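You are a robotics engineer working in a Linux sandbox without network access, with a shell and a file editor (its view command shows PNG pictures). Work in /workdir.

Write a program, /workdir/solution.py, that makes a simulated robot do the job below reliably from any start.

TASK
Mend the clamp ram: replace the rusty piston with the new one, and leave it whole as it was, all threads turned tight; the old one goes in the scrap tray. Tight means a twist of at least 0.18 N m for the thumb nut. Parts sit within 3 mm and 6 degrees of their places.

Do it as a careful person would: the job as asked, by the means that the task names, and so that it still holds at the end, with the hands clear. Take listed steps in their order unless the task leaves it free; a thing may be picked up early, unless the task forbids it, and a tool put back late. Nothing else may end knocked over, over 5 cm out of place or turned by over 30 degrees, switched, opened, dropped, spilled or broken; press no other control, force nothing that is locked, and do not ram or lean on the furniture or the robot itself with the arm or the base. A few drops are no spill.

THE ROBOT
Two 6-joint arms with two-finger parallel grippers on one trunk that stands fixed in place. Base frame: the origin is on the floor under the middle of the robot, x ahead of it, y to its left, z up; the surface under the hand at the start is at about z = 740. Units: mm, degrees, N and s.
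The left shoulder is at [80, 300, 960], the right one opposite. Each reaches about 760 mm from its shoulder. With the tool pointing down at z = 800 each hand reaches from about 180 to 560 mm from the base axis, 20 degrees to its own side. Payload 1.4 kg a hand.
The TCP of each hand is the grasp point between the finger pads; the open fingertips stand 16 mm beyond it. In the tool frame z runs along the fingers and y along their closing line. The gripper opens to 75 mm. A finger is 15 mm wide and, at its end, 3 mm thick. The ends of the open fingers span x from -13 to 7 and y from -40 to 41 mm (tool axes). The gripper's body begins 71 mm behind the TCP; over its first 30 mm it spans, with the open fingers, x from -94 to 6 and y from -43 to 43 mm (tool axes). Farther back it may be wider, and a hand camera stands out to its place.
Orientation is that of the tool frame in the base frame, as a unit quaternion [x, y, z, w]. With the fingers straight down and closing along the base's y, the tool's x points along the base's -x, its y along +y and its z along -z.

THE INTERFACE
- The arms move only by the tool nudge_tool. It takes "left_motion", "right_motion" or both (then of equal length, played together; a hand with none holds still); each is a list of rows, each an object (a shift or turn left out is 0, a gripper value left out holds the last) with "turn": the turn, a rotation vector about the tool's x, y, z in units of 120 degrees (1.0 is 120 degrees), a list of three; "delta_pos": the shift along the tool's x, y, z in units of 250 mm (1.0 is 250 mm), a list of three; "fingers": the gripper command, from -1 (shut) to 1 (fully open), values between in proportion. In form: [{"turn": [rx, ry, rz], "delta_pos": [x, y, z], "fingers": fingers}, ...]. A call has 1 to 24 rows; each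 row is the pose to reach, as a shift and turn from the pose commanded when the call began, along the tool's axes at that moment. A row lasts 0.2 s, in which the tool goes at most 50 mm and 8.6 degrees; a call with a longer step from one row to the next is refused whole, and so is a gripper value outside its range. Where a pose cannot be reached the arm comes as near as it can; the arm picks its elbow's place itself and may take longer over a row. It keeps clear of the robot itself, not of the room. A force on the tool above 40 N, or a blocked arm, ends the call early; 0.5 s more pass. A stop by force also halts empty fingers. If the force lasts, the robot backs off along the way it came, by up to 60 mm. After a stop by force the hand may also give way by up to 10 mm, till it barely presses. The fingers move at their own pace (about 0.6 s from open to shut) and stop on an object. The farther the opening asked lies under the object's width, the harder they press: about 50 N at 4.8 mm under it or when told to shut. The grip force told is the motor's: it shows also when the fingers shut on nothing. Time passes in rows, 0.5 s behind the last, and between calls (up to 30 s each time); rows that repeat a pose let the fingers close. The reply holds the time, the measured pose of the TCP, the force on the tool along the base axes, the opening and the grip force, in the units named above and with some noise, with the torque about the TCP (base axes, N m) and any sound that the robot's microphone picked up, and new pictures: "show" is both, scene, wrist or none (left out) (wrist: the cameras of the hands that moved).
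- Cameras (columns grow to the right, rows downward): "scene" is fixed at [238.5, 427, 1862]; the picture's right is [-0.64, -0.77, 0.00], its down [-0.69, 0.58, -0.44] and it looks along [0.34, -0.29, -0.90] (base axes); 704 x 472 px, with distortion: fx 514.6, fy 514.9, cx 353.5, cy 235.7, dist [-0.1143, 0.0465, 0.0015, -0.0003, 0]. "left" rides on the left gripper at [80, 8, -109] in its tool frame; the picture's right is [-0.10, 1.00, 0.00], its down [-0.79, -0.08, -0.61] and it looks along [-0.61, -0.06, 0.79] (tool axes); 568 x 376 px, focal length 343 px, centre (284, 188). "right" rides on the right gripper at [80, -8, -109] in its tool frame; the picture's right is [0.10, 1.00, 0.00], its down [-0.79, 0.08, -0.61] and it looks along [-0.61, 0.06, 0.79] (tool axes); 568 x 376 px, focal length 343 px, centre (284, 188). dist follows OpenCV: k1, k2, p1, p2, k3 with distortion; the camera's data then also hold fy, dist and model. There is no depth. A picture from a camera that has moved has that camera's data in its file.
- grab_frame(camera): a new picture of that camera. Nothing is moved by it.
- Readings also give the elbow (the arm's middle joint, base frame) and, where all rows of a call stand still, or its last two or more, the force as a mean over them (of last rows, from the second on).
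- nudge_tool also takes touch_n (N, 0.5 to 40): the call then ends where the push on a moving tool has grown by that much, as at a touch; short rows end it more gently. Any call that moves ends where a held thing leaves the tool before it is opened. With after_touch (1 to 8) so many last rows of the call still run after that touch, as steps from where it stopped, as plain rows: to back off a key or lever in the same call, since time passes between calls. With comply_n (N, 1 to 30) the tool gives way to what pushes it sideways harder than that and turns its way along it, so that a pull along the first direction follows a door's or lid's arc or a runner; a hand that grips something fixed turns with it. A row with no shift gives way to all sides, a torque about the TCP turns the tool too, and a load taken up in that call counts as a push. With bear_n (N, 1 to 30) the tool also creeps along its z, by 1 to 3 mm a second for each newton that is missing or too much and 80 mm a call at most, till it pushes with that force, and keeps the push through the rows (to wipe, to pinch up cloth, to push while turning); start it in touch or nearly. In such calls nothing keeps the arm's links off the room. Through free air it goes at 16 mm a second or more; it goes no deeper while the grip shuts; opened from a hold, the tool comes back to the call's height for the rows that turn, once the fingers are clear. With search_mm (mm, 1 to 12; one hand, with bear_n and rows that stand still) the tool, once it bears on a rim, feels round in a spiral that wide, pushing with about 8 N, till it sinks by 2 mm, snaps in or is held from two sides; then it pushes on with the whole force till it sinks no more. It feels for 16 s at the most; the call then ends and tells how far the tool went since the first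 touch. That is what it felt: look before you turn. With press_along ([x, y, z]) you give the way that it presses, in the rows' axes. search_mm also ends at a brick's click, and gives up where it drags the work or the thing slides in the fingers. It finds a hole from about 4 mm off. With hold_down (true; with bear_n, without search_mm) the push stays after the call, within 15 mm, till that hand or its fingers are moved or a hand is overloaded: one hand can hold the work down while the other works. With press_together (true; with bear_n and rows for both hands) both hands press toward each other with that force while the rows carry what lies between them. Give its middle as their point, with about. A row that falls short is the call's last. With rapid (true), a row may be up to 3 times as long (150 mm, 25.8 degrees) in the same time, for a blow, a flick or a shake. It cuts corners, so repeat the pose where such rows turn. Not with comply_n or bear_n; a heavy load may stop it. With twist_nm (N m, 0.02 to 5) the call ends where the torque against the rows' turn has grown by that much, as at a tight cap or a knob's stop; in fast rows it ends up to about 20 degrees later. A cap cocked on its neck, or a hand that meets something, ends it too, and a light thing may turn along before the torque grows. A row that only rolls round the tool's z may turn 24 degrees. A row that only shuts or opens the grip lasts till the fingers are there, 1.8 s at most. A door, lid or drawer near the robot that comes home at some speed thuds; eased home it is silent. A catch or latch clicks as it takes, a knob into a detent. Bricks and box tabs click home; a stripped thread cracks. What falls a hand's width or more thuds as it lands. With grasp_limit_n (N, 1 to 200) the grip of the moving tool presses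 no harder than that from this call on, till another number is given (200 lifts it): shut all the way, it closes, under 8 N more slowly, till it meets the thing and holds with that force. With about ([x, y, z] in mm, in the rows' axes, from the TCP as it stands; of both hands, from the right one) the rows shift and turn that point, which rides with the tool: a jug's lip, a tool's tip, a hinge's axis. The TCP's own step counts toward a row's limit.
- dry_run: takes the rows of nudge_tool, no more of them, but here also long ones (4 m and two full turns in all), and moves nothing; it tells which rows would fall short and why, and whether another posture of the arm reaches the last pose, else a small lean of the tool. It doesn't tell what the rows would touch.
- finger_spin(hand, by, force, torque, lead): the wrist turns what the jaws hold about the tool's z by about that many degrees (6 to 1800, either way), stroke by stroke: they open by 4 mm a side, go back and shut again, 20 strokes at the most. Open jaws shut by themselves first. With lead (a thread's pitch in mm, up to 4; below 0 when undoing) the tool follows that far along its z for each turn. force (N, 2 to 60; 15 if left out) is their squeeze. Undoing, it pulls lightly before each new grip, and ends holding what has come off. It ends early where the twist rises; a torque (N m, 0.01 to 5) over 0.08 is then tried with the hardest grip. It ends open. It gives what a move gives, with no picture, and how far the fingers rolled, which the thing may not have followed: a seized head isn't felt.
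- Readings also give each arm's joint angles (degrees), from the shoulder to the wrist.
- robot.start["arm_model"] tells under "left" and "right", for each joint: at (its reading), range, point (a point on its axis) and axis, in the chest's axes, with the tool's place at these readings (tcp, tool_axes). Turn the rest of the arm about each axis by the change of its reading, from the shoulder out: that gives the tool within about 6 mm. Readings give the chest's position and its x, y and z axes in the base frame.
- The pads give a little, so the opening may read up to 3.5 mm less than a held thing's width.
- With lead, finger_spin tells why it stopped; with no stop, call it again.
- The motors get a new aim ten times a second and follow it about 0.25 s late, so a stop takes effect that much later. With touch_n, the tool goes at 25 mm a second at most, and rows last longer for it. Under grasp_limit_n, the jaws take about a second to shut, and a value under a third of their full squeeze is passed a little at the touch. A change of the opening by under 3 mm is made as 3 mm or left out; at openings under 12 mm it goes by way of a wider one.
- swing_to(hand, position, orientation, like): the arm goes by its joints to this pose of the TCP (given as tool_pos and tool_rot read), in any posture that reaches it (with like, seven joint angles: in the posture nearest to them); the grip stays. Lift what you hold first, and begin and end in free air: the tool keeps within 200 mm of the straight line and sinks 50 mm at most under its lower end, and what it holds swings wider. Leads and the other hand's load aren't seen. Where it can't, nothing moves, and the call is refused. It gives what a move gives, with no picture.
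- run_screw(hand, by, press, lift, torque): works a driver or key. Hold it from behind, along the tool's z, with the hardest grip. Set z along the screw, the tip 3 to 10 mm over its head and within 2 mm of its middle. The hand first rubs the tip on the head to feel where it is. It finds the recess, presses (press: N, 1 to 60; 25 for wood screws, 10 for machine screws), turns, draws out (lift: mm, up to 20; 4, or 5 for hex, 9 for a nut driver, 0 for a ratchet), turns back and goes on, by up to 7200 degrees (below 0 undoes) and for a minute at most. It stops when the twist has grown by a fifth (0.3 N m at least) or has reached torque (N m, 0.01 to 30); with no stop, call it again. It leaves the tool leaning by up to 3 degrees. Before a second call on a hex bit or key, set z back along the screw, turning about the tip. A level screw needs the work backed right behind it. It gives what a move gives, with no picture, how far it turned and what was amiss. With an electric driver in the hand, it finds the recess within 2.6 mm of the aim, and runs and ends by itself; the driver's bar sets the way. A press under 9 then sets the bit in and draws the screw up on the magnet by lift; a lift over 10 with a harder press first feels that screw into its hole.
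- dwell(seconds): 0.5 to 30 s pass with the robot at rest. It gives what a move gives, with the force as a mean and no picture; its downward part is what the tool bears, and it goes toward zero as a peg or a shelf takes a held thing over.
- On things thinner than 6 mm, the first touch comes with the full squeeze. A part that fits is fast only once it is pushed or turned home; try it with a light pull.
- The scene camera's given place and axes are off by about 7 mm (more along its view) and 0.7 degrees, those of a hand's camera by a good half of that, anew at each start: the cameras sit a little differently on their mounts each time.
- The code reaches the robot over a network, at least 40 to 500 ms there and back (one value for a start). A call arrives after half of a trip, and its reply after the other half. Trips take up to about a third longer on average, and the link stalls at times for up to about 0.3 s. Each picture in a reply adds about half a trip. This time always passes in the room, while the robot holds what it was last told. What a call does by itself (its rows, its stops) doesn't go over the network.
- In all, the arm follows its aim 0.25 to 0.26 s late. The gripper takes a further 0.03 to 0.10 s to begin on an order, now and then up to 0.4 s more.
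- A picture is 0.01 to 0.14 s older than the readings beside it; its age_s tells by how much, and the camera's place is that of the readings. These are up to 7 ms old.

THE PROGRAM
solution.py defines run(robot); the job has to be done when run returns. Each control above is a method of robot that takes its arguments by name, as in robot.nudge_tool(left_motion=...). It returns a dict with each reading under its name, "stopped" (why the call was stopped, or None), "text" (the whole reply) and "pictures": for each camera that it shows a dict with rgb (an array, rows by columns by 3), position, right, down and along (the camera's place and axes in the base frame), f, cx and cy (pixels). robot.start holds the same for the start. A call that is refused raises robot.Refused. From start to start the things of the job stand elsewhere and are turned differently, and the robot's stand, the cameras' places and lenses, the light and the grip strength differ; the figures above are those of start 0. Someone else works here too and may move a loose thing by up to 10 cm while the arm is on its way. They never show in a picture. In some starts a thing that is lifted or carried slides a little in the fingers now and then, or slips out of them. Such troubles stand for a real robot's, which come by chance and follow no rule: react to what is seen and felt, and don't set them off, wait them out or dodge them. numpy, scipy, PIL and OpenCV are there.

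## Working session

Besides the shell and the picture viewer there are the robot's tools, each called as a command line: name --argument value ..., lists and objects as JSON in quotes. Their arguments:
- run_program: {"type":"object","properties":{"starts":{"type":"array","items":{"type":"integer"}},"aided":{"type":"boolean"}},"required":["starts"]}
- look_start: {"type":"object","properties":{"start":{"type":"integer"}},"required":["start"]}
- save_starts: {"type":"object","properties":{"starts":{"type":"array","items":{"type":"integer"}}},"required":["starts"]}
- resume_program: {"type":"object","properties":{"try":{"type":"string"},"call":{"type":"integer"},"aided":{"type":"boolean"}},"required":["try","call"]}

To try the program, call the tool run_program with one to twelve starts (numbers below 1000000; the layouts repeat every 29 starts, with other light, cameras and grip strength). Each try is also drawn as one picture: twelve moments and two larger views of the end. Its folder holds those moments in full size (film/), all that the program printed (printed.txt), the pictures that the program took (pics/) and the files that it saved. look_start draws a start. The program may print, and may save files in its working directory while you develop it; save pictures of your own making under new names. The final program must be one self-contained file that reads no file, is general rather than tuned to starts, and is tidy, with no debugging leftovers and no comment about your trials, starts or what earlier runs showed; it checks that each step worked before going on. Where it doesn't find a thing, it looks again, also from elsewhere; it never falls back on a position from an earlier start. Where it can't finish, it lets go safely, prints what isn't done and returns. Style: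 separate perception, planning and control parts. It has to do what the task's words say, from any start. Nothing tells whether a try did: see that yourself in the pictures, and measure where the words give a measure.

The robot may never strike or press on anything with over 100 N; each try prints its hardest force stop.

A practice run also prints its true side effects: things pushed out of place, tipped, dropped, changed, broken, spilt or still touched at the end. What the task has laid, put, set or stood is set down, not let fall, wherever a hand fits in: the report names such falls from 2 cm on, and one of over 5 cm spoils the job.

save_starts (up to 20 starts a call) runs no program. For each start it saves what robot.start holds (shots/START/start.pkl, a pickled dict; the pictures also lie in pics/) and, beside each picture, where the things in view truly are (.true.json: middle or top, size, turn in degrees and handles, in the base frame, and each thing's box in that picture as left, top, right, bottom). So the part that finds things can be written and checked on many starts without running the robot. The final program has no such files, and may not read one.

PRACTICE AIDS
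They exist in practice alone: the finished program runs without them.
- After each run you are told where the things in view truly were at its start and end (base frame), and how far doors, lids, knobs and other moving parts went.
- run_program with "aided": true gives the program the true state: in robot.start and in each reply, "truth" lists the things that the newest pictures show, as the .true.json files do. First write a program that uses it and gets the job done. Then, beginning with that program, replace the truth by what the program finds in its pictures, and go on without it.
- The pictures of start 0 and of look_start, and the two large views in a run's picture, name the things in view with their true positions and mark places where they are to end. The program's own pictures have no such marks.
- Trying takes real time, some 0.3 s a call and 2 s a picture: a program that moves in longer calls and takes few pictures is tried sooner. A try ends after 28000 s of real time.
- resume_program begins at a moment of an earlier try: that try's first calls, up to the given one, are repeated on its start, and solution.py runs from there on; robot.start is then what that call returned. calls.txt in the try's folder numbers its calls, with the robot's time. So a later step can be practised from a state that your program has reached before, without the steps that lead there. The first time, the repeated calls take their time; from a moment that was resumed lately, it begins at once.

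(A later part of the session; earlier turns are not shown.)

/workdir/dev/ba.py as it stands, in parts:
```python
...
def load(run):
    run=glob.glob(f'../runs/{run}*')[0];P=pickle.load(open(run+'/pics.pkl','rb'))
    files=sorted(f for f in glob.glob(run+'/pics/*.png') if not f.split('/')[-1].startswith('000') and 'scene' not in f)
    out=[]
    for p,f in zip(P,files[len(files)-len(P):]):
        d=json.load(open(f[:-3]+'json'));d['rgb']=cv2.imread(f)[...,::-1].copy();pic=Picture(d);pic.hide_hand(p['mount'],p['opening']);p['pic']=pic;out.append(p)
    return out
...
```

```bash
cd /workdir/dev; cat c_see.py
```

```text
# ======================================================================================================
# Perception
# ======================================================================================================

VIVID = ("blue", "red", "brass", "yellow", "ring")


def likeness(rgb, colour):
    """How well pixels match a named colour, from 0 to 1."""
    r, g, b = rgb[..., 0], rgb[..., 1], rgb[..., 2]
    total = r + g + b + 20
    if colour == "blue":
        return ramp((b - r) / total, 0.06, 0.12)
    if colour == "red":
        return ramp((r - g) / total, 0.2, 0.3)
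    if colour == "ring":
        return ramp((r - 1.5 * g + 0.5 * b) / total, 0.025, 0.08)
    if colour == "yellow":
        return ramp((g - b) / total, 0.2, 0.27)
    return ramp((g - b) / total, 0.08, 0.15) * ramp((r - b) / total, 0.1, 0.2)


class Picture:
    """One camera picture. `hidden` marks the pixels that the hand itself covers."""

    def __init__(self, data):
        self.rgb = data["rgb"]
        self.image = cv2.GaussianBlur(self.rgb.astype(np.float32), (0, 0), 0.7)
        self.focal, self.middle = data["f"], np.array([data["cx"], data["cy"]]) - 0.5
        axes = Rotation.from_matrix(np.c_[data["right"], data["down"], data["along"]]).as_matrix()
        self.told_pose = pose(axes, data["position"])
        self.lens, self.hidden = data.get("dist"), np.zeros(self.rgb.shape[:2], np.uint8)
        self.camera = self.q = None

    def pixels(self, points):
        flat = points[..., :2] / np.maximum(points[..., 2:], 1)
        if self.lens is not None:
            square = np.minimum((flat ** 2).sum(-1, keepdims=True), 1.5)
            flat = flat * (1 + self.lens[0] * square + self.lens[1] * square ** 2)
        return self.focal * flat + self.middle

    def rays(self, pixels):
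        return np.c_[(pixels - self.middle) / self.focal, np.ones(len(pixels))]

    def sample(self, pixels, image=None):
        return cv2.remap(self.image if image is None else image, pixels[..., 0].astype(np.float32),
                         pixels[..., 1].astype(np.float32), cv2.INTER_LINEAR, borderMode=cv2.BORDER_REPLICATE)

    def shows(self, pixels, border=4):
        height, width = self.hidden.shape
        inside = ((pixels > border) & (pixels < [width - 1 - border, height - 1 - border])).all(1)
        inside[inside] = self.hidden[pixels[inside, 1].astype(int), pixels[inside, 0].astype(int)] == 0
        return inside

    def hide_hand(self, mount, opening):
        view = inverse(mount)
        for side in (1, -1):
            outline = np.vstack([[[6, 26, -75]], FINGER, [[-80, 2, -70], [6, 2, -75]]]) + [0, opening / 2, 0]
            cv2.fillPoly(self.hidden, [np.int32(np.round(self.pixels(apply(view, outline * [1, side, 1]))))], 1)
        body = [[8, -90, -57], [8, 90, -57], [8, 90, -90], [8, -90, -90]]
        cv2.fillPoly(self.hidden, [np.int32(self.pixels(apply(view, body)))], 1)
        self.hidden = cv2.dilate(self.hidden, cv2.getStructuringElement(cv2.MORPH_ELLIPSE, (9, 9)))


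def cast(bodies, rays):
    """Depth and face (three numbers a solid, -1 for none) that rays meet. Bodies: (solids, pose in the camera)."""
    depth, face, number = np.full(len(rays), np.inf), np.full(len(rays), -1), 0
    for solids, T in bodies:
        origin, local = inverse(T)[:3, 3], rays @ T[:3, :3]
        for solid in solids:
            d, f = solid.entry(origin, local)
            nearer = d < depth
            depth[nearer], face[nearer] = d[nearer], 3 * number + f[nearer]
            number += 1
    return depth, face


def colours_of(bodies, faces):
    return np.array([solid.colour for solids, _ in bodies for solid in solids] + ["none"])[faces // 3]


def normals(picture, points, tangents):
    along = picture.pixels(points + 0.1 * tangents) - picture.pixels(points)
    size = np.linalg.norm(along, axis=1) + 1e-9
    return np.c_[-along[:, 1], along[:, 0]] / size[:, None], size > 0.02 * picture.focal / points[:, 2]


def visible_edges(picture, targets, others, gap):
    """The targets' edge points in view: place, normal in the picture, and the colours on either side."""
    points, tangents, owners, number = [], [], [], 0
    for solids, T in targets:
        for solid in solids:
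            if not solid.blind:
                p, t = solid.edges(inverse(T)[:3, 3], gap)
                points.append(apply(T, p))
                tangents.append(t @ T[:3, :3].T)
                owners.append(np.full(len(p), number))
            number += 1
    points, tangents, owners = np.vstack(points), np.vstack(tangents), np.concatenate(owners)
    keep = points[:, 2] > 30
    keep[keep] = picture.shows(picture.pixels(points[keep]))
    points, owners = points[keep], owners[keep]
    normal, usable = normals(picture, points, tangents[keep])
    probes = np.vstack([picture.pixels(points) + step * normal for step in (0, -0.4, 0.4, -2.2, 2.2)])
    depth, face = (a.reshape(5, -1) for a in cast(targets + others, picture.rays(probes)))
    keep = (usable & (depth[0] > points[:, 2] - 0.7) & (face[1] != face[2]) & (face[1] == face[3])
            & (face[2] == face[4]) & ((face[1] // 3 == owners) | (face[2] // 3 == owners)))
    return points[keep], normal[keep], colours_of(targets + others, face[1:3, keep])


def seek_edges(picture, pixels, normal, colours, reach):
    """Offset along each normal to the likeliest edge within `reach` pixels, and how much it is trusted."""
    steps = np.arange(-reach - 2.5, reach + 2.6, 0.5)
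    line = pixels[:, None] + steps[None, :, None] * normal[:, None]
    aside = np.c_[normal[:, 1], -normal[:, 0]][:, None]
    profile = (picture.sample(line - aside) + picture.sample(line) + picture.sample(line + aside)) / 3
    slope = np.linalg.norm(profile[:, 2:] - profile[:, :-2], axis=2)
    before, after, steps = profile[:, 1:-9], profile[:, 9:-1], steps[5:-5]
    left, peak, right = slope[:, 3:-5], slope[:, 4:-4], slope[:, 5:-3]
    trust = np.where((colours[0] == "finger")[:, None], ramp(after.sum(2) - before.sum(2), 10, 40), 1.0)
    for colour in VIVID:
        first, second = (colours[0] == colour)[:, None], (colours[1] == colour)[:, None]
        if first.any() or second.any():
            a, b = likeness(before, colour), likeness(after, colour)
            trust *= np.where(first, a, 1 - 0.8 * a * second) * np.where(second, b, 1 - 0.8 * b * first)
    merit = np.minimum(peak, 25) ** 0.7 * trust * np.exp(-0.5 * (steps / reach) ** 2)
    merit *= (peak >= left) & (peak > right) & (peak > 4)
    best = np.arange(len(pixels)), merit.argmax(1)
    offset = steps[best[1]] + 0.25 * (left - right)[best] / np.minimum((left - 2 * peak + right)[best], -1e-6)
    weight = (merit[best] > 0) * trust[best] * ramp(peak[best], 3, 14)
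    return np.where(weight > 0, offset, 0), weight


class Fit:
    """Result of an edge fit: the correction (in the camera's frame), and how much of the outline supports it."""

    def __init__(self, correction, found, sought, covariance):
        self.correction, self.found, self.covariance = correction, found, covariance
        self.share = found / max(sought, 1)


def fit_edges(picture, edges_at, frame, sigma, reaches, start=None):
    """Move edges onto the picture's. `edges_at(correction)` lists them; `sigma` is the leeway along `frame`'s axes."""
    x = np.zeros(6) if start is None else np.array(start, float)
    prior = np.linalg.inv(sigma if np.ndim(sigma) == 2 else np.diag(np.square(sigma)))
    found, sought, information = 0, 0, prior
    for reach in reaches:
        now = frame @ twist_pose(x)
        points, normal, colours = edges_at(now @ inverse(frame))
        if len(points) < 8:
            found = 0
            break
        offset, weight = seek_edges(picture, picture.pixels(points), normal, colours, reach)
        depth = points[:, 2:]
        gradient = np.c_[normal, -(normal * points[:, :2] / depth).sum(1)] * picture.focal / depth
        J = np.c_[gradient @ frame[:3, :3], np.radians(np.cross(points - now[:3, 3], gradient)) @ frame[:3, :3]]
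        step = np.zeros(6)
        for scale in (0.6, 0.5, 0.35, 0.25, 0.25, 0.25):
            miss = offset - J @ step
            w = weight / (1 + (miss / max(scale * reach, 0.7)) ** 2) ** 2 * min(1.0, (3 / reach) ** 2)
            information = J.T @ (J * w[:, None]) + prior
            step = np.linalg.solve(information, J.T @ (w * offset) - prior @ x)
        x = np.r_[x[:3] + step[:3], turn_vector(turn(step[3:]) @ turn(x[3:]))]
        found, sought = int(((np.abs(offset - J @ step) < 0.9) & (weight > 0.2)).sum()), len(points)
    return Fit(frame @ twist_pose(x) @ inverse(frame), found, sought, np.linalg.inv(information))


def fit_bodies(picture, targets, others, frame, sigma, reaches=(8, 5, 3, 2, 2), start=None, gap=2.5):
    """Fit the targets as one rigid group; the others only hide them."""
    def edges_at(correction):
        return visible_edges(picture, [(solids, correction @ T) for solids, T in targets], others, gap)
    return fit_edges(picture, edges_at, frame, sigma, reaches, start)


def colour_shift(picture, targets, others, reach):
    """The shift in the picture (pixels) at which the targets' colours match it best."""
    cell = 4
    height, width = np.array(picture.hidden.shape) // cell
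    u, v = np.meshgrid(np.arange(width) * cell + 1.5, np.arange(height) * cell + 1.5)
    _, face = cast(targets + others, picture.rays(np.c_[u.ravel(), v.ravel()]))
    face[face // 3 >= sum(len(solids) for solids, _ in targets)] = -1
    colours = colours_of(targets, face).reshape(u.shape)
    small = cv2.resize(picture.image, (width, height), interpolation=cv2.INTER_AREA)
    shown = 1 - cv2.resize(picture.hidden, (width, height), interpolation=cv2.INTER_NEAREST)
    pad = reach // cell
    merit = -1e-3 * np.hypot(*np.mgrid[-pad:pad + 1, -pad:pad + 1])
    for colour, worth in (("blue", 1), ("red", 3), ("brass", 1), ("yellow", 1)):
        if (colours == colour).sum() > 3:
            seen = np.pad((likeness(small, colour) - 0.4) * shown, pad).astype(np.float32)
            merit += worth * cv2.matchTemplate(seen, (colours == colour).astype(np.float32), cv2.TM_CCORR)
    row, column = np.unravel_index(merit.argmax(), merit.shape)
    return np.array([column - pad, row - pad]) * float(cell)


def candidates(picture, bodies, region, yaws=(0,), cell=3.0):
    """Where upright bodies may stand, by the colours of their tops: (score, pose), the best first.

    `region` gives the corners (low x, low y, high x, high y) and the level of the ground to be searched.
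    """
    x, y = np.meshgrid(np.arange(region[0], region[2], cell), np.arange(region[1], region[3], cell))
    view, scores, count = inverse(picture.camera), np.zeros((len(yaws),) + x.shape, np.float32), 0
    for solid, T in ((solid, T) for solids, T in bodies for solid in solids):
        if solid.colour not in VIVID or solid.blind:
            continue
        top = solid.centre[2] + solid.half[2]
        pixels = picture.pixels(apply(view, np.dstack([x, y, np.full(x.shape, region[4] + T[2, 3] + top)])))
        seen = picture.sample(pixels, likeness(picture.image, solid.colour).astype(np.float32))
        seen *= picture.shows(pixels.reshape(-1, 2), 0).reshape(x.shape)
        steps = int((length(solid.half[:2]) + length(apply(T, solid.centre)[:2]) + 35) / cell)
        u, v = np.meshgrid(*[np.arange(-steps, steps + 1) * cell] * 2)
        for score, yaw in zip(scores, yaws):
            points = apply(inverse(pose(turn([0, 0, yaw])) @ T), np.c_[u.ravel(), v.ravel(), 0 * u.ravel()])
            points[:, 2] = top
            distance = solid.distance(points).reshape(u.shape)
            inside, around = distance < 0.1, (distance > 15) & (distance < 35)
            score += cv2.filter2D(seen, -1, inside / inside.sum() - around / around.sum())
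        count += 1
    best = scores.max(0) / count
    peaks = np.argwhere((best == cv2.dilate(best, np.ones((15, 15)))) & (best > 0.08))
    found = [(best[i, j], pose(turn([0, 0, yaws[scores[:, i, j].argmax()]]), (x[i, j], y[i, j], region[4])))
             for i, j in peaks]
    return sorted(found, key=lambda candidate: -candidate[0])[:5]


def find_mount(picture, mount, opening):
    """Where the camera really sits on the hand, from the outline of the fingers. Returns it with the fit."""
    t = np.array([0.15, 0.38, 0.62, 0.85])[:, None]
    line = np.vstack([a + (b - a) * t for a, b in zip(FINGER, FINGER[1:])]) + [0, opening / 2, 0]
    along = np.repeat(np.diff(FINGER, axis=0), len(t), axis=0)
    points = np.vstack([line, line * [1, -1, 1]])
    tangents = np.vstack([along, -along * [1, -1, 1]])
    tangents /= np.linalg.norm(tangents, axis=1)[:, None]
    view = inverse(mount)

    shape = np.zeros(picture.hidden.shape, np.float32)
    for half in np.split(picture.pixels(apply(view, points)), 2):
        cv2.fillPoly(shape, [np.int32(half)], 1)
    shape -= cv2.GaussianBlur(shape, (0, 0), 5)
    shape[int(picture.middle[1]) + 80:] = 0
    darkness = np.pad(-np.log(picture.image.mean(2) + 10), 36, mode="edge")
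    merit = cv2.matchTemplate(darkness, shape - shape.mean(), cv2.TM_CCORR)
    row, column = np.unravel_index(merit.argmax(), merit.shape)
    start = np.r_[column - 36, row - 36, 0, 0, 0, 0] * view[2, 3] / picture.focal

    def edges_at(correction):
        T = correction @ view
        p = apply(T, points)
        keep = picture.shows(picture.pixels(p)) & (picture.pixels(p)[:, 1] < picture.middle[1] + 110)
        return p[keep], normals(picture, p, tangents @ T[:3, :3].T)[0][keep], np.full((2, keep.sum()), "finger")
    fit = fit_edges(picture, edges_at, np.eye(4), [12, 12, 12, 0.9, 0.9, 0.9], (12, 8, 6, 4, 3, 2, 2), start)
    return inverse(fit.correction @ view), fit


def in_view(picture, bodies):
    view = inverse(picture.camera)
    return [(solids, view @ T) for solids, T in bodies]


def finger_bodies(tool, opening):
    """The fingers of a hand as solids, to hide what lies behind them from another camera."""
    return [([block(half_x, 4 + half_x / 4, top - 20, top, "dark", (7 - half_x, side * (opening / 2 + 3 + half_x / 4)))
              for side in (1, -1) for half_x, top in ((13, 17), (22, -3), (31, -23), (40, -43))], tool)]


def fit_camera(picture, ram, others, mount, roughly):
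    """Correct the picture's camera pose by the ram's outline. Returns the fit, or None where it is not seen."""
    view, targets, others = inverse(picture.camera), in_view(picture, ram), in_view(picture, others)
    frame = pose(view[:3, :3], inverse(mount)[:3, 3])
    fit = None if roughly else fit_bodies(picture, targets, others, frame, [4, 4, 4, 1, 1, 1])
    middle = apply(view, [[0, 0, 60]])
    if (fit is None or fit.share < 0.5) and picture.shows(picture.pixels(middle), 30)[0]:
        shift = np.r_[colour_shift(picture, targets, others, 100 if roughly else 40), 0] * middle[0, 2] / picture.focal
        wide = fit_bodies(picture, targets, others, frame, [20, 20, 20, 4, 4, 4], (14, 10, 7, 5, 3, 2, 2),
                          np.r_[frame[:3, :3].T @ shift, 0, 0, 0])
        fit = wide if fit is None or wide.found > 1.1 * fit.found else fit
    if fit is not None: dbg_fit('ram', picture, fit, targets)  # DBG
    if fit is None or fit.share < 0.45 or fit.found < 80:
        return None
    picture.camera = picture.camera @ inverse(fit.correction)
    return fit


def fit_part(picture, part, guess, others, frame, sigma, reaches=(8, 5, 3, 2, 2)):
    """A part's pose near a guess, and the fit. `sigma` is its leeway along the axes of `frame`."""
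    target = in_view(picture, [(part.solids, guess)])
    fit = fit_bodies(picture, target, in_view(picture, others), inverse(picture.camera) @ frame, sigma, reaches,
                     gap=1.5 if part.radius < 30 else 2.5)
    dbg_fit(part.name, picture, fit, target)  # DBG
    return picture.camera @ fit.correction @ target[0][1], fit
```

```bash
cd /workdir/dev; cat d_plan.py; cat dbg.py x0.py x1.py ov.py
```

```text
# ======================================================================================================
# Planning
# ======================================================================================================

JOINTS = [0, 1, 3, 4, 5, 6]
SAFE_LEVEL = PISTON_HEIGHT + 20


class Kinematics:
    """The arm as its motors read it, in the base frame."""

    def __init__(self, start, hand):
        model, chest = start["arm_model"][hand], pose(np.array(start["chest axes"]).T, start["chest position"])
        self.rest = np.array(model["at"])[JOINTS]
        self.low, self.high = np.array(model["range"])[JOINTS].T
        self.points = apply(chest, np.array(model["point"])[JOINTS])
        axes = np.array(model["axis"])[JOINTS] @ chest[:3, :3].T
        self.axes = axes / np.linalg.norm(axes, axis=1)[:, None]
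        self.tool = chest @ pose(Rotation.from_matrix(np.array(model["tool_axes"]).T).as_matrix(), model["tcp"])

    def chain(self, q):
        """Tool pose, and its change (mm and degrees) for each degree of each joint."""
        R, p, points, axes = np.eye(3), np.zeros(3), np.empty((6, 3)), np.empty((6, 3))
        for i in range(6):
            points[i], axes[i] = R @ self.points[i] + p, R @ self.axes[i]
            R = R @ turn(self.axes[i] * (q[i] - self.rest[i]))
            p = points[i] - R @ self.points[i]
        T = pose(R, p) @ self.tool
        return T, np.vstack([np.radians(np.cross(axes, T[:3, 3] - points)).T, axes.T])

    def forward(self, q):
        return self.chain(q)[0]

    def guess(self, T):
        """Joint angles of the usual elbow-up posture, roughly."""
        reach = T[:3, 3] - 200 * T[:3, 2] - 44 * T[:3, 0] - self.points[0]
        bearing = np.degrees(np.arctan2(reach[1], reach[0]))
        q = self.rest.copy()
        q[0] = bearing * self.axes[0, 2]
        q[5] = np.clip(wrap(heading_of(T[:, 1:]) - 90 - bearing) * self.axes[5, 2], -110, 110)
        return q

    def solve(self, T, q=None, offsets=0.0):
        """Joint readings for a tool pose, and what is left of the error."""
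        q, weight, last = np.array(self.guess(T) if q is None else q, float), np.array([1, 1, 1, 3.5, 3.5, 3.5]), np.inf
        for _ in range(40):
            now, J = self.chain(q + offsets)
            error, J = difference(T, now) * weight, J * weight[:, None]
            if length(error) < 0.01 or abs(last - length(error)) < 0.002:
                break
            last = length(error)
            step = np.linalg.solve(J.T @ J + 0.02 * np.eye(6), J.T @ error)
            q = np.clip(q + step * min(1, 25 / np.abs(step).max()), self.low, self.high)
        return q, length(error)


class Calibration:
    """The arm as it truly stands in the ram's frame, kept by a Kalman filter over sightings of the ram.

    Its state: the joints' offsets, the base's pose, the joints' play, and an error of the last sighting's
    surroundings that fades with distance. `slack` tells on which side of its play each joint lies.
    """

    LOCAL = np.array([0.5, 0.5, 0.5, 0.15, 0.15, 0.15])
    SIGMA = np.r_[2, 2, 2, 3, 3, 3, 30, 30, 15, 1, 1, 5, np.full(6, 0.05), LOCAL]

    def __init__(self, kinematics, base):
        self.kinematics, self.nominal, self.slack = kinematics, base, np.zeros(6)
        self.x = np.r_[np.zeros(12), 0.12, 0.04, 0.02, 0.05, 0.06, 0.06, np.zeros(6)]
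        self.covariance, self.seen_at, self.sightings = np.diag(self.SIGMA ** 2), base, 0

    @property
    def base(self):
        return twist_pose(self.x[6:12]) @ self.nominal

    def follow(self, q, path):
        """Take in that the motors went from `q` through these postures."""
        for step in np.diff([q] + list(path), axis=0):
            self.slack = np.clip(self.slack + step / 0.12, -1, 1)

    def jolt(self):
        """Allow for the ram having shifted in its nest."""
        self.covariance[[6, 7, 11], [6, 7, 11]] += np.array([0.7, 0.7, 0.5]) ** 2

    def nearness(self, T):
        apart = difference(T, self.seen_at)
        return np.exp(-(length(apart[:3]) / 150) ** 2 - (length(apart[3:]) / 60) ** 2)

    def plain(self, q, x):
        return twist_pose(x[6:12]) @ self.nominal @ self.kinematics.forward(q + x[:6] - x[12:18] * self.slack)

    def forward(self, q):
        T = self.plain(q, self.x)
        return moved(T, self.x[18:] * self.nearness(T))

    def add(self, q, tool, covariance):
        """Take in that the tool was seen at `tool` while the joints read `q`."""
        keep = np.r_[np.ones(18), np.full(6, 0.9 * self.nearness(tool))]
        prior = self.x = self.x * keep
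        P = self.covariance * np.outer(keep, keep) + np.diag((1 - keep ** 2) * self.SIGMA ** 2)
        for _ in range(3):
            now = moved(self.plain(q, self.x), self.x[18:])
            H = np.array([difference(moved(self.plain(q, x), x[18:]), now) for x in self.x + np.eye(24) / 100]).T * 100
            gain = P @ H.T @ np.linalg.inv(H @ P @ H.T + covariance + np.diag((self.LOCAL / 4) ** 2))
            self.x = prior + gain @ (difference(tool, now) + H @ (self.x - prior))
        self.covariance, self.seen_at, self.sightings = P - gain @ H @ P, tool, self.sightings + 1

    def solve(self, T, q=None):
        """Joint readings that put the tool at T, and their margin to the limits (below 0: out of reach)."""
        goal = inverse(self.base) @ moved(T, -self.x[18:] * self.nearness(T))
        q, error = self.kinematics.solve(goal, q, self.x[:6] - self.x[12:18] * self.slack)
        margins = np.minimum(q - self.kinematics.low, self.kinematics.high - q)
        margins[2] -= 25
        return q, (margins.min() if error < 0.3 else -error)


@functools.lru_cache(None)
def hand_points(opening):
    """Points on the hand's surface, in the tool frame."""
    points = []
    for z in np.r_[np.arange(16, -33, -4), -40, -48, -56, -64]:
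        back = np.interp(z, np.r_[-70, FINGER[:8:-1, 2]], np.r_[-80, FINGER[:8:-1, 0]])
        thickness = np.interp(z, FINGER[:8, 2], FINGER[:8, 1])
        for x in np.linspace(back, 6, int((6 - back) / (5 if z > -33 else 12)) + 2):
            points += [(x, side * (opening / 2 + y), z) for side in (1, -1) for y in (0, thickness)]
    for low, high in (((-94, -55, -101), (6, 55, -71)), ((-80, -35, -240), (-8, 35, -101)),
                      ((52, -32, -136), (106, 32, -90)), ((6, -15, -150), (52, 15, -115))):
        grid = np.meshgrid(*[np.linspace(a, b, int((b - a) / 22) + 2) for a, b in zip(low, high)])
        points += list(np.stack(grid, -1).reshape(-1, 3))
    return np.array(points, float)


def clearance(points, bodies):
    """Least distance of points from the board and from the bodies."""
    least = points[:, 2].min()
    for solids, T in bodies:
        local = apply(inverse(T), points)
        local = local[np.linalg.norm(local - [0, 0, 50], axis=1) < 135 + min(least, 60)]
        if len(local):
            least = min([least] + [solid.distance(local).min() for solid in solids])
    return least


def holds(part, lean):
    """The ways to hold a part with the fingers leaning so far from its axis: its poses in the tool frame."""
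    return [inverse(pose(R, part.grip_height * UP - R @ PINCH))
            for R in (hand_axes(heading, lean) for heading in ((90,) if part.is_round else (90, -90)))]


def room_for(part):
    return min(FULL_OPENING, part.width + 22)


def best_stance(model, part, hold, place, rise, bodies, any_turn=False):
    """The easiest tool pose that has a held part at `place` and can lift it by `rise`: (cost, pose), or None."""
    options = []
    for spin in range(0, 360, 15) if part.is_round or any_turn else (0,):
        tool = place @ pose(turn([0, 0, spin])) @ inverse(hold)
        if tool[2, 2] > 0.2:
            continue
        q, margin = model.solve(tool)
        if margin > 2:
            margin = min(margin, model.solve(shifted(tool, rise * UP), q)[1])
        if margin > 2:
            options.append((12 / min(margin, 12) + abs(q[5]) / 90 + abs(q[4] - 90) / 60, tool))
    best = None
    for cost, tool in sorted(options, key=lambda option: option[0]):
        if best is not None and best[0] < cost + 1:
            break
        points = apply(tool, hand_points(room_for(part)))
        gap = min(clearance(points + height * UP, bodies) for height in (0, 20, 45))
        body = clearance(points[hand_points(room_for(part))[:, 2] < -35], bodies)
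        cost += 8 / min(gap, 8) + 3 * (1 - min(body, 30) / 30) if gap > 1.5 and body > 8 else np.inf
        if cost < (np.inf if best is None else best[0]):
            best = cost, tool
    return best


def best_grasp(models, scene, part, goal, rise):
    """Hand, hold and tool pose to take a part with, such that it can also be put at `goal`; or None."""
    bodies, best = scene.bodies(but=part), None
    upright = tilt_of(part.pose) < 20
    for lean in (0, 8, 16, 24, 32, 40, 50, 60) if upright else (50, 60, 70, 80, 90, -50, -65, -80):
        if best is not None and best[0] < 5 + abs(lean) / 8:
            break
        for hand, model in models.items():
            for hold in holds(part, lean):
                take = best_stance(model, part, hold, part.pose, part.guided * part.seated + 15, bodies)
                put = take and (best_stance(model, part, hold, goal, rise + 15, bodies) if goal is not None else take)
                if put and (best is None or take[0] + put[0] + abs(lean) / 8 < best[0]):
                    best = take[0] + put[0] + abs(lean) / 8, hand, hold, take[1]
    return best and best[1:]


def parking_places(model, scene, part, hold):
    """Free spots on the board where a held part can be stood: tool poses, the best first."""
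    taken, shoulder = scene.bodies(but=part), apply(model.base, model.kinematics.points[0])
    x, y = np.meshgrid(*[np.arange(-half + 40, half - 39, 20) for half in BOARD.half[:2]])
    spots = np.c_[x.ravel(), y.ravel(), 0 * x.ravel()] + BOARD.centre * [1, 1, 0]
    room = np.full(len(spots), np.inf)
    for solids, T in taken:
        for solid in solids:
            local = apply(inverse(T), spots) * [1, 1, 0] + solid.centre * UP
            room = np.minimum(room, solid.distance(local) - min(0.3 * (solid.centre[2] + solid.half[2]), 25))
    room -= part.radius
    reach = np.linalg.norm((spots - shoulder)[:, :2], axis=1)
    cost = np.maximum(0, 35 - room) * 2 + np.maximum(0, np.abs(reach - 320) - 50) / 3 + np.hypot(*spots.T[:2]) / 8
    for i in np.argsort(cost):
        if room[i] > 12 and cost[i] < 130:
            stance = best_stance(model, part, hold, pose(p=spots[i]), 60, taken, any_turn=True)
            if stance:
                yield stance[1]


def best_strokes(models, scene, nut):
    """Hand and tool poses for the longest stroke round a nut, anticlockwise; or None."""
    bodies, best = scene.bodies(but=nut), None
    for lean in (16, 8, 0, 24):
        hold = holds(nut, lean)[0]
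        for hand, model in models.items():
            run, last = [], None
            for spin in range(0, 720, 10):
                if spin < 360:
                    tool = nut.seat @ pose(turn([0, 0, spin])) @ inverse(hold)
                    q, margin = model.solve(tool)
                    usable = margin > 3 and clearance(apply(tool, hand_points(nut.width + 11)), bodies) > 2
                    run.append((usable, q, tool))
            count = 0
            for i in range(72):
                usable, q, tool = run[i % 36]
                count = (count + 1 if last is not None and np.abs(q - last).max() < 30 else 1) if usable else 0
                last = q
                merit = count - lean / 6
                if count > 4 and (best is None or merit > best[0]):
                    best = merit, hand, [run[k % 36][2] for k in range(i + 1 - count, i + 1)]
    return best and best[1:]


def viewpoint(model, target, distance, swing=0.0):
    """A posture from which the hand's camera looks at `target` from about that distance."""
    away = target[:2] - apply(model.base, model.kinematics.points[0])[:2]
    bearing = np.degrees(np.arctan2(away[1], away[0]))
    for lean in (0, 10, 20, 30, 40, 50):
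        R = hand_axes(bearing + swing, lean)
        tool = pose(R, target - R @ (np.array([80, 0, -109]) + distance * np.array([-0.5, 0, 0.866])))
        q, margin = model.solve(tool)
        if margin > 3:
            break
    return tool


def sideline(model, target, side):
    """A tool pose from which the camera sees `target` from its arm's own side, well out of the other hand's way."""
    for heading in heading_of(model.base) - side * np.array([90, 75, 60]):
        for lean in (25, 35, 45):
            R = hand_axes(heading, lean)
            tool = pose(R, target - R @ (np.array([80, 0, -109]) + 370 * np.array([-0.5, 0, 0.866])))
            if model.solve(tool)[1] > 3 and apply(tool, hand_points(75))[:, 2].min() > SAFE_LEVEL:
                return tool
    return viewpoint(model, target, 400)


def straight(model, q, goal):
    """Postures on the straight way from a posture to a tool pose."""
    start, path = model.forward(q), []
    way = difference(goal, start)
    count = int(max(length(way[:3]) / 12, length(way[3:]) / 5)) + 1
    for i in range(1, count + 1):
        q = model.solve(moved(start, way * i / count), q)[0]
        path.append(q)
    return path


def route(model, q, goal, points, bodies):
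    """Postures that lead up, across at a safe height, and down to `goal`. `points` outline the hand and its load."""
    start, end = model.forward(q), model.solve(goal)[0]
    for level in np.arange(SAFE_LEVEL, SAFE_LEVEL + 161, 20):
        up, down = (straight(model, posture, shifted(T, UP * max(0, level - apply(T, points)[:, 2].min())))
                    for posture, T in ((q, start), (end, goal)))
        count = int(np.abs(down[-1] - up[-1]).max() / 3) + 2
        across = list(np.linspace(up[-1], down[-1], count)[1:])
        outlines = (apply(model.forward(posture), points) for posture in across[::2])
        if all(p[:, 2].min() > SAFE_LEVEL - 8 and clearance(p, bodies) > 14 for p in outlines):
            break
    return up + across + down[-2::-1] + [end]


import pickle,os,sys,time
np.set_printoptions(suppress=True,linewidth=220,precision=2)
DBG={'calls':0,'pics':[],'verbose':1,'truth':None}
def dbg(*a):
    print(*[round(float(x),2) if isinstance(x,(float,np.floating)) else x for x in a])
def dbg_call(arm,what,options,opening,n):
    r=arm.reply
    DBG.setdefault('log',[]).append((DBG['calls'],arm.hand,arm.want,arm.side,arm.q,r['stopped'],options,n,arm.force,arm.torque,arm.opening,arm.model.slack))
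    extra={k:v for k,v in r.items() if not(k.startswith(('left_','right_','chest','stopped in')) or k in('text','pictures','truth','time','stopped') or 'allow' in k)}
    if DBG['verbose'] or r['stopped'] or extra:
        dbg(f"[{DBG['calls']}]",r['time'],arm.hand[0],what,n,options or '',np.ravel(opening)[-1] if opening is not None else '','p',np.round(arm.tool[:3,3],1),'F',np.round(arm.force,1),'Tz',arm.torque[2],'w',arm.opening,arm.squeeze,(r['stopped'] or '')[:90],extra or '')
def dbg_picture(arm,p):
    p.n=DBG['calls'];DBG['pics'].append({'n':p.n,'hand':arm.hand,'opening':arm.opening,'mount':arm.mount,'camera':p.camera,'q':p.q,'fits':[],'truth':DBG['truth']})
def dbg_fit(name,p,fit,targets):
    if DBG['pics']: DBG['pics'][-1]['fits'].append((name,[([(s.is_round,s.centre,s.half,s.colour,s.blind) for s in so],fit.correction@T) for so,T in targets],fit.share,fit.found))
    dbg(f"[{DBG['calls']}]   fit",name,fit.share,fit.found,np.sqrt(np.diag(fit.covariance)))
class Spy:
    def __init__(s,r): s.r=r;s.start=r.start;s.Refused=r.Refused
    def __getattr__(s,n):
        f=getattr(s.r,n)
        def g(**k):
            o=f(**k)
            if n!='dry_run': DBG['calls']+=1
            if 'truth' in o: DBG['truth']=o['truth']
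            return o
        return g
def dbg_save():
    pickle.dump(DBG['pics'],open('pics.pkl','wb'));pickle.dump(DBG.get('log'),open('log.pkl','wb'))
def truth(name):
    return [(np.array(t['centre']),t['yaw'],t['tilt']) for t in DBG['truth'] if t['name']==name]
class _P(pickle.Pickler):
    def persistent_id(s,o):
        if isinstance(o,Spy): return 'robot'
        if isinstance(o,type) and globals().get(o.__name__) is o and o.__module__==Spy.__module__: return 'c:'+o.__name__
        if isinstance(o,list):
            for k in('BARREL','HEAD','NUT','PAD','OLD_PISTON','NEW_PISTON','TRAY'):
                if globals().get(k) is o: return 'c:'+k
def dbg_checkpoint(name,state):
    _P(open(f'ck_{name}.pkl','wb')).dump((DBG['calls'],DBG['truth'],state));print('CHECKPOINT',name,'call',DBG['calls'])
def dbg_restore(robot,run,name):
    import glob
    class U(pickle.Unpickler):
        def persistent_load(s,p): return robot if p=='robot' else globals()[p[2:]]
    DBG['calls'],DBG['truth'],state=U(open(glob.glob(f'/workdir/runs/{run}*/ck_{name}.pkl')[0],'rb')).load();return state
def dbg_true(job,part):
    if not DBG['truth'] or part.pose is None: return
    B=DBG.setdefault('c',truth('ram barrel')[0][0]*[1,1,0]+752*UP if truth('ram barrel') else None)
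    if B is None: del DBG['c'];return
    mine=apply(part.pose,[0,0,part.height/2]);T=truth(part.name.replace('left ','').replace('right ',''))
    if T:
        t=min(T,key=lambda t:length(t[0]-B-mine));dbg('      true',part.name,t[0]-B,t[1],t[2],'mine',np.round(mine,1),heading_of(part.pose),tilt_of(part.pose))
def run(robot):
    robot=Spy(robot);DBG['truth']=robot.start.get('truth')
    try: exp(robot)
    finally: dbg_save()
def exp(robot):
    J=Job(robot);S=J.scene
    for A in J.arms.values():
        A.mount,f=find_mount(Picture(robot.start['pictures'][A.hand]),A.mount,A.opening)
        J.stand_by(A)
    J.find_ram();J.search(S.new)
    J.park(S.pad);dbg_checkpoint('pad',J)
    for i,n in enumerate(S.nuts):
        J.unscrew(n);J.park(n);dbg_checkpoint(f'nut{i}',J)
    J.park(S.head);dbg_checkpoint('head',J)
    J.scrap();dbg_checkpoint('scrap',J)
    J.fit_in(S.new);dbg_checkpoint('new',J)
    J.fit_in(S.head);dbg_checkpoint('head2',J)
    J.fit_in(S.nuts[0]);dbg_checkpoint('nut2',J)
# ov.py run scale cols crop(x0,y0,x1,y1 or -) n1 n2 ... : overlays (upright)
exec(open('a_geom.py').read()+open('b_model.py').read()+open('c_see.py').read())
import sys,pickle,glob,json
from mont import mont
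run=glob.glob(f'../runs/{sys.argv[1]}*')[0];sc=float(sys.argv[2]);cols=int(sys.argv[3]);crop=sys.argv[4]
try: P={p['n']:p for p in pickle.load(open(run+'/pics.pkl','rb'))}
except Exception: P={}
files=sorted(f for f in glob.glob(run+'/pics/*.png') if not f.split('/')[-1].startswith('000') and 'scene' not in f)
ims=[];lab=[]
for a in sys.argv[5:]:
    n=int(a.rstrip('r'));p=P.get(n)
    n=min(P,key=lambda k:abs(k-n));p=P[n];f=files[len(files)-len(P)+sorted(P).index(n)]
    im=cv2.imread(f);d=json.load(open(f[:-3]+'json'));d['rgb']=im[...,::-1];pic=Picture(d)
    im=cv2.resize((255*(im/255)**.75).astype(np.uint8),None,fx=sc,fy=sc,interpolation=cv2.INTER_CUBIC)
    if p and a[-1]!='r':
        if 'mount' in p: pic.hide_hand(p['mount'],p['opening'])
        last={f[0]:f for f in p['fits']}
        for k,(name,bodies,sh,fo) in enumerate(last.values()):
            B=[]
            for so,T in bodies:
                S=[]
                for r,c,h,col,bl in so:
                    s=Solid(r,c,h,(c[2]-h[2],c[2]+h[2]),col,bl);S.append(s)
                B.append((S,T))
            pts=visible_edges(pic,B,[],2.0/sc)[0]
            for u,v in np.round((pic.pixels(pts)+.5)*sc-.5).astype(int):
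                if 0<=v<im.shape[0] and 0<=u<im.shape[1]: im[v,u]=[(0,255,0),(255,0,255),(0,255,255),(255,255,0)][k%4]
    if crop!='-':
        x0,y0,x1,y1=[int(int(v)*sc) for v in crop.split(',')];im=im[y0:y1,x0:x1]
    ims.append(im if 'scene' in f else np.ascontiguousarray(im[::-1,::-1]));lab.append(a)
mont(ims,'/tmp/a.png',cols,1.0,lab)
```

```bash
cd /workdir/runs; grep -n CHECKPOINT 014_start12/printed.txt; awk '/CHECKPOINT over_new/{f=1} f' 014_start12/printed.txt | cut -c1-210 | head -120
```

```text
64:CHECKPOINT pad call 28
132:CHECKPOINT nut0 call 80
198:CHECKPOINT nut1 call 128
233:CHECKPOINT head call 146
278:CHECKPOINT scrap call 175
315:CHECKPOINT over_new call 197
CHECKPOINT over_new call 197
[198]   fit ram 0.48 181 [0.38 0.35 0.57 0.12 0.12 0.13]
   sight left [-0.62 -0.53 -0.25  0.37 -0.41 -0.82]
[198]   fit new piston 0.85 141 [0.53 0.13 0.73 0.11 0.19 1.04]
   hold change [ 0.05 -0.22  0.18 -0.09 -0.14 -0.  ]
      true new piston [  4.   2. 179.] 135.0 0 mine [  4.    2.5 177.4] -45.68 0.33
[199]   fit ram 0.79 313 [0.66 0.79 0.88 0.16 0.13 0.14]
   sight right [-0.13 -2.22 -1.71  0.28  0.11  0.02]
[199]   fit new piston 0.89 243 [0.33 0.29 0.35 0.19 0.23 1.05]
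   hold change [ 0.18  0.8   1.79  0.36 -0.12  0.01]
      true new piston [  4.   2. 179.] 135.0 0 mine [  4.1   2.9 179.2] -45.66 0.12
   align miss [ -4.2   -2.9  -15.16  -0.04   0.12   0.  ]
[200] 416.1 l nudge 1   p [  2.9   0.4 227.1] F [ 1.2  1.2 -1.3] Tz 0.0 w 11.0 56.7  
[201] 416.9 l nudge 1   p [  3.   -0.8 225.8] F [ 4.  -1.4 -0.6] Tz -0.01 w 11.0 56.9  
[202] 417.7 l nudge 1   p [  3.1  -0.8 225.9] F [ 4.3 -1.6 -0.5] Tz -0.0 w 11.0 57.3  
[203] 418.5 l nudge 1   p [  3.1  -0.8 225.9] F [ 4.6 -1.4  0.9] Tz -0.04 w 11.0 56.8  
[204] 419.3 l nudge 1   p [  3.   -0.8 225.9] F [ 4.6 -2.3 -0.2] Tz -0.02 w 11.0 57.3  
[205] 420.1 l nudge 1   p [  3.   -0.8 225.9] F [ 4.4 -1.3 -0.6] Tz -0.04 w 11.0 57.0  
[206]   fit ram 0.44 181 [0.34 0.33 0.52 0.12 0.11 0.12]
[206]   fit new piston 0.83 133 [0.33 0.12 0.45 0.11 0.16 1.07]
   hold change [-0.49 -1.29 -0.42 -0.33 -0.09  0.  ]
      true new piston [  3.  -2. 169.] 135.0 1 mine [  2.6  -2.2 168.9] -45.67 0.54
[207]   fit ram 0.76 295 [0.66 0.78 0.96 0.17 0.13 0.14]
   sight right [ 0.09 -0.75 -1.02  0.25  0.04 -0.  ]
[207]   fit new piston 0.89 231 [0.32 0.28 0.35 0.18 0.23 1.09]
   hold change [0.67 0.92 0.79 0.15 0.04 0.02]
      true new piston [  3.  -2. 169.] 135.0 1 mine [  3.3  -1.4 169.7] -45.65 0.4
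   align miss [-3.66  1.72 -5.72  0.28  0.28 -0.  ]
[208] 422.5 l nudge 1   p [  1.6  -0.9 225.6] F [-2.   1.5 -3.8] Tz -0.0 w 11.0 57.0  
[209] 423.3 l nudge 1   p [  2.   -1.1 225.4] F [-0.6  0.6 -0.8] Tz 0.04 w 11.0 56.8  
[210] 424.1 l nudge 1   p [  2.5  -1.6 223.9] F [-1.7  1.4 -1.9] Tz -0.0 w 11.0 57.1  
[211] 424.9 l nudge 1   p [  2.   -1.7 222.6] F [ 0.8 -0.5 -0.2] Tz 0.01 w 11.0 57.2  
[212] 425.7 l nudge 1   p [  0.3  -0.2 220.5] F [ 0.9 -0.2 -0.2] Tz 0.01 w 11.0 56.7  
[213] 426.5 l nudge 1   p [ -0.7   0.8 220.2] F [-5.5  2.5 -3.2] Tz 0.03 w 11.0 57.2  
[214]   fit ram 0.45 186 [0.34 0.28 0.5  0.11 0.12 0.12]
[214]   fit new piston 0.79 128 [0.34 0.15 0.46 0.12 0.17 1.11]
   hold change [-0.67 -1.1   0.12 -0.53  0.28  0.01]
      true new piston [ -2.   0. 163.] 135.0 0 mine [ -1.3   0.1 163.9] -45.6 0.76
[215]   fit ram 0.75 288 [0.66 0.77 1.04 0.17 0.13 0.14]
   sight right [-0.16 -0.51 -0.54  0.16 -0.01  0.01]
[215]   fit new piston 0.9 224 [0.34 0.29 0.35 0.2  0.24 1.13]
   hold change [-0.44  0.1   1.01  0.04  0.07  0.01]
      true new piston [ -2.   0. 163.] 135.0 0 mine [ -1.6   0.1 164.9] -45.59 0.78
   align miss [ 2.31  0.41 -0.92  0.49 -0.61 -0.  ]
[216] 429.0 l nudge 1   p [  0.1   0.  219.9] F [-1.6  2.4 -2.4] Tz -0.05 w 11.0 56.8  
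[217] 429.8 l nudge 1   p [  2.1  -1.4 222.9] F [ 0.7 -0.  -0.7] Tz -0.07 w 11.0 57.1  
[218] 430.6 l nudge 1   p [  2.3  -1.8 222.9] F [ 0.4  0.5 -1.3] Tz -0.01 w 11.0 57.1  
[219] 431.4 l nudge 1   p [  2.2  -1.8 222.9] F [ 1.4  0.7 -1.8] Tz 0.01 w 11.0 56.8  
[220] 432.2 l nudge 1   p [  2.4  -2.8 223.1] F [ 0.   0.4 -2.2] Tz -0.02 w 11.0 56.5  
[221] 433.0 l nudge 1   p [  2.4  -2.9 223.1] F [-0.1  0.4 -2.7] Tz 0.04 w 11.0 57.1  
[222]   fit ram 0.46 190 [0.33 0.31 0.5  0.11 0.12 0.12]
   sight left [1.52 0.72 0.28 0.02 0.55 0.59]
[222]   fit new piston 0.7 112 [0.34 0.14 0.47 0.13 0.17 1.14]
   hold change [ 0.5  -0.19 -0.04  0.05 -0.31  0.01]
      true new piston [  3.  -3. 166.] 135.0 1 mine [  2.8  -3.2 168. ] -45.2 0.82
[223]   fit ram 0.79 300 [0.68 0.78 1.02 0.17 0.13 0.14]
   sight right [ 0.38 -0.07 -0.62  0.09  0.06  0.06]
[223]   fit new piston 0.88 224 [0.33 0.29 0.35 0.2  0.24 1.16]
   hold change [ 0.52 -0.03 -0.61 -0.17  0.03  0.01]
      true new piston [  3.  -3. 166.] 135.0 1 mine [  3.4  -3.  167.4] -45.18 0.92
   align miss [-3.99  3.82 -3.42  0.74  0.56  0.  ]
[224] 435.4 l nudge 1   p [  3.4  -2.2 223.5] F [-0.9  1.7 -4. ] Tz -0.0 w 11.0 57.1  
[225] 436.3 l nudge 1   p [  4.7  -2.5 223.5] F [ 6.2 -1.  -0. ] Tz 0.01 w 11.0 57.3  
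[226] 437.2 l nudge 1   p [  2.5  -1.7 223.6] F [ 3.6 -1.9  0.8] Tz -0.0 w 11.0 57.2  
[227] 438.0 l nudge 1   p [  2.8  -1.3 223.6] F [ 5.1 -2.6  0.1] Tz 0.02 w 11.0 56.7  
[228] 438.8 l nudge 1   p [  3.3  -1.6 223.7] F [ 3.  -2.4 -0.1] Tz 0.02 w 11.0 57.3  
[229] 439.6 l nudge 1   p [  3.6  -1.7 222.7] F [ 3.5 -2.1 -0.4] Tz -0.01 w 11.0 57.0  
[230] 441.1 l nudge 24 {'touch_n': 8}  p [  4.3  -1.8 217.9] F [ 1.1 -0.5  0.3] Tz 0.01 w 11.0 57.3 stopped in row 4 (left hand): the force on the tool changed by as much as was asked; the c 
rest 68.32
[231]   fit ram 0.76 286 [0.66 0.78 0.98 0.17 0.13 0.14]
   sight right [ 0.29  0.15 -0.32  0.04  0.05  0.17]
[231]   fit new piston 0.88 205 [0.4  0.36 0.43 0.23 0.28 1.18]
   hold change [-0.21 -0.08 -0.02  0.02 -0.12  0.02]
      true new piston [  5.  -3. 161.] 135.0 1 mine [  5.2  -2.6 162.3] -45.07 1.34
[232] 444.0 l nudge 24 {'touch_n': 12}  p [  0.9  -0.8 215.3] F [ 0.8 -0.2  1.2] Tz -0.01 w 11.0 57.5 stopped in row 9 (left hand): the force on the tool changed by as much as was asked; the c 
rest 65.74
[233]   fit ram 0.76 282 [0.68 0.79 1.07 0.18 0.14 0.15]
   sight right [ 0.09  0.23 -0.91  0.11  0.02  0.08]
[233]   fit new piston 0.89 223 [0.42 0.42 0.48 0.25 0.28 1.19]
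   hold change [ 0.41  0.53  0.5   0.05 -0.03 -0.01]
      true new piston [  3.  -2. 159.] 135.0 3 mine [  3.1  -1.8 160.2] -45.11 2.45
[234] 447.5 l nudge 24 {'touch_n': 16}  p [ -3.2   1.  215.2] F [-0.2  0.7 -0.4] Tz -0.02 w 11.0 56.8 stopped in row 11 (left hand): the force on the tool changed by as much as was asked; the  
rest 66.22
[235]   fit ram 0.76 285 [0.67 0.78 0.99 0.17 0.13 0.15]
   sight right [-0.03  0.38 -1.08  0.12 -0.02  0.11]
[235]   fit new piston 0.9 225 [0.45 0.47 0.53 0.28 0.3  1.21]
   hold change [ 0.59  0.4   0.24  0.05 -0.2   0.  ]
      true new piston [  0.   0. 159.] 135.0 3 mine [ -0.2  -0.2 160.4] -45.19 3.34
Traceback (most recent call last):
  File "solution.py", line 1236, in run
    try: exp(robot)
         ~~~^^^^^^^
  File "solution.py", line 1249, in exp
    J.fit_in(S.new);dbg_checkpoint('new',J)
    ~~~~~~~~^^^^^^^
  File "solution.py", line 1142, in fit_in
    raise Setback("stuck")
<run_path>.Setback: stuck
```

```bash
cd /workdir/runs; ls 014_start12 | head -30; sed -n 200,204p 014_start12/calls.txt | cut -c1-400; nproc; cat ../dev/lg.py
```

```text
calls.txt
ck_head.pkl
ck_nut0.pkl
ck_nut1.pkl
ck_over_new.pkl
ck_pad.pkl
ck_scrap.pkl
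film
film.png
log.pkl
pics
pics.pkl
printed.txt
solution.py
200 416.1 s nudge_tool
201 416.9 s nudge_tool
202 417.7 s nudge_tool
203 418.5 s nudge_tool
204 419.3 s nudge_tool
2
import pickle,glob,sys,numpy as np
np.set_printoptions(suppress=True,linewidth=200,precision=2)
for r in sys.argv[1:]:
  log=pickle.load(open(glob.glob(f'../runs/{r}*')[0]+'/log.pkl','rb'))
  for h in('left','right'):
    L=[l for l in log if l[1]==h and not l[5] and l[7]>3 and not l[6]]
    lead=np.array([l[2]-l[4] for l in L]);side=np.array([l[3] for l in L])
    print(r,h,len(L))
    for sg in(1,-1):
        print('  side',sg,'mean',np.array([lead[side[:,j]==sg,j].mean() for j in range(6)]),'sd',np.array([lead[side[:,j]==sg,j].std() for j in range(6)]))
```

```bash
cd /workdir/runs; python3 -c "
import pickle,numpy as np
np.set_printoptions(suppress=True,linewidth=220,precision=2)
L=pickle.load(open('014_start12/log.pkl','rb'))
p=None
for l in L:
    if 195<=l[0]<=230: print(l[0],l[1][0],'dwant',l[2]-p[4],'side',l[3],'dq',l[4]-p[4])
    if l[1]=='left': p=l
print(p[4])
"
```

```text
196 r dwant [  25.66  -45.86   44.4    -5.86  -23.35 -102.6 ] side [ 1.  1. -1.  1. -1. -1.] dq [  25.78  -46.38   44.78   -5.91  -23.64 -102.5 ]
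197 l dwant [ 19.97 -41.15  47.24  -1.5   -0.17  20.2 ] side [ 1. -1.  1. -1. -1.  1.] dq [ 19.32 -40.28  45.36  -0.59  -0.82  19.37]
200 l dwant [ 0.5  -0.67  3.73 -3.   -0.06  0.5 ] side [ 1. -1.  1. -1. -1.  1.] dq [ 0.38 -0.22  2.33 -2.12 -0.14  0.39]
201 l dwant [ 0.16 -0.52  1.96 -1.35  0.    0.23] side [ 1. -1.  1. -1. -1.  1.] dq [ 0.17  0.05  0.24 -0.37  0.09  0.17]
202 l dwant [ 0.   -0.54  1.77 -1.05  0.    0.09] side [ 1. -1.  1. -1. -1.  1.] dq [-0.    0.   -0.03  0.02 -0.    0.  ]
203 l dwant [ 0.   -0.54  1.79 -1.06  0.    0.09] side [ 1. -1.  1. -1. -1.  1.] dq [-0. -0.  0. -0.  0.  0.]
204 l dwant [ 0.   -0.54  1.79 -1.06  0.    0.09] side [ 1. -1.  1. -1. -1.  1.] dq [ 0.01 -0.02  0.03 -0.01  0.    0.01]
205 l dwant [ 0.   -0.53  1.77 -1.06  0.    0.09] side [ 1. -1.  1. -1. -1.  1.] dq [0. 0. 0. 0. 0. 0.]
208 l dwant [ 0.09 -0.41  1.62 -0.91  0.11  0.08] side [ 1.   -1.    1.   -1.    0.38  1.  ] dq [ 0.12 -0.69  1.01 -0.64  0.19  0.52]
209 l dwant [ 0.    0.09  0.9  -0.47  0.   -0.29] side [ 1.    0.09  1.   -1.    0.38 -1.  ] dq [ 0.01 -0.    0.04 -0.2  -0.01 -0.5 ]
210 l dwant [ 0.    0.09  0.87 -0.31  0.    0.04] side [ 1.    1.    1.   -1.    0.38 -0.54] dq [ 0.11  0.12  0.21 -0.33  0.18  0.36]
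211 l dwant [-0.12  0.03  0.7  -0.05 -0.12 -0.17] side [-0.46  1.    1.   -1.   -1.   -1.  ] dq [-0.18 -0.1   0.37 -0.28 -0.17 -0.17]
212 l dwant [-0.14  0.08  0.4   0.17 -0.07 -0.09] side [-1.  1.  1.  1. -1. -1.] dq [-0.26  0.04  0.51  0.17 -0.27 -0.15]
213 l dwant [0.   0.06 0.   0.12 0.11 0.  ] side [-1.    1.    1.    1.    0.37 -1.  ] dq [-0.05  0.05  0.05  0.3   0.07 -0.06]
216 l dwant [ 0.26 -0.05  0.13 -0.35  0.56  0.26] side [ 1.    0.36  1.   -1.    1.    1.  ] dq [ 0.35  0.06 -0.05 -0.33  0.18  0.2 ]
217 l dwant [ 0.18 -0.04  0.14 -0.16  0.51  0.17] side [ 1.  -0.2  1.  -1.   1.   1. ] dq [ 0.07 -0.01 -0.72  0.24  0.02  0.12]
218 l dwant [ 0.13 -0.04  0.72 -0.23  0.5   0.1 ] side [ 1.   -0.71  1.   -1.    1.    1.  ] dq [ 0.07 -0.01 -0.01 -0.23  0.09  0.07]
219 l dwant [ 0.07 -0.04  0.72 -0.16  0.43  0.05] side [ 1. -1.  1. -1.  1.  1.] dq [-0.01 -0.03  0.02  0.01 -0.   -0.01]
220 l dwant [ 0.07  0.    0.71 -0.16  0.43  0.05] side [ 1. -1.  1. -1.  1.  1.] dq [ 0.21  0.14 -0.18  0.04  0.17  0.21]
221 l dwant [-0.09 -0.08  0.85 -0.18  0.29 -0.11] side [-0.17 -1.    1.   -1.    1.   -0.39] dq [-0.12  0.02 -0.02  0.01 -0.01 -0.12]
224 l dwant [ 0.05 -0.05  0.67  0.04  0.34  0.03] side [ 0.45 -1.    1.   -0.5   1.    0.04] dq [ 0.05 -0.04 -0.01  0.05  0.    0.05]
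225 l dwant [ 0.05 -0.11  0.85  0.    0.32  0.06] side [ 1.   -1.    1.   -0.5   1.    0.73] dq [ 0.15 -0.18  0.07 -0.52  0.35  0.14]
226 l dwant [-0.03 -0.03  0.8   0.33  0.04  0.  ] side [ 0.57 -1.    1.    1.    1.    0.73] dq [-0.1   0.03 -0.02  0.72 -0.11 -0.1 ]
227 l dwant [-0.04 -0.04  0.81 -0.13  0.07  0.04] side [ 0.08 -1.    1.   -0.63  1.    1.  ] dq [-0.12 -0.03  0.01 -0.05  0.24  0.09]
228 l dwant [-0.05  0.    0.81 -0.12 -0.07  0.  ] side [-0.5 -1.   1.  -1.   0.1  1. ] dq [ 0.03  0.13 -0.13 -0.09 -0.08 -0.08]
229 l dwant [-0.04 -0.09  0.91 -0.09 -0.04  0.04] side [-1.   -1.    1.   -1.   -0.44  1.  ] dq [-0.11 -0.36  0.67 -0.72 -0.23  0.26]
230 l dwant [  0.14   1.21  13.48 -13.69   0.11   0.12] side [ 0.78  1.    1.   -1.    0.92  1.  ] dq [ 0.06  0.11  0.98 -1.08  0.16 -0.05]
[24.49 20.4  82.93 70.82 89.51 68.61]
```

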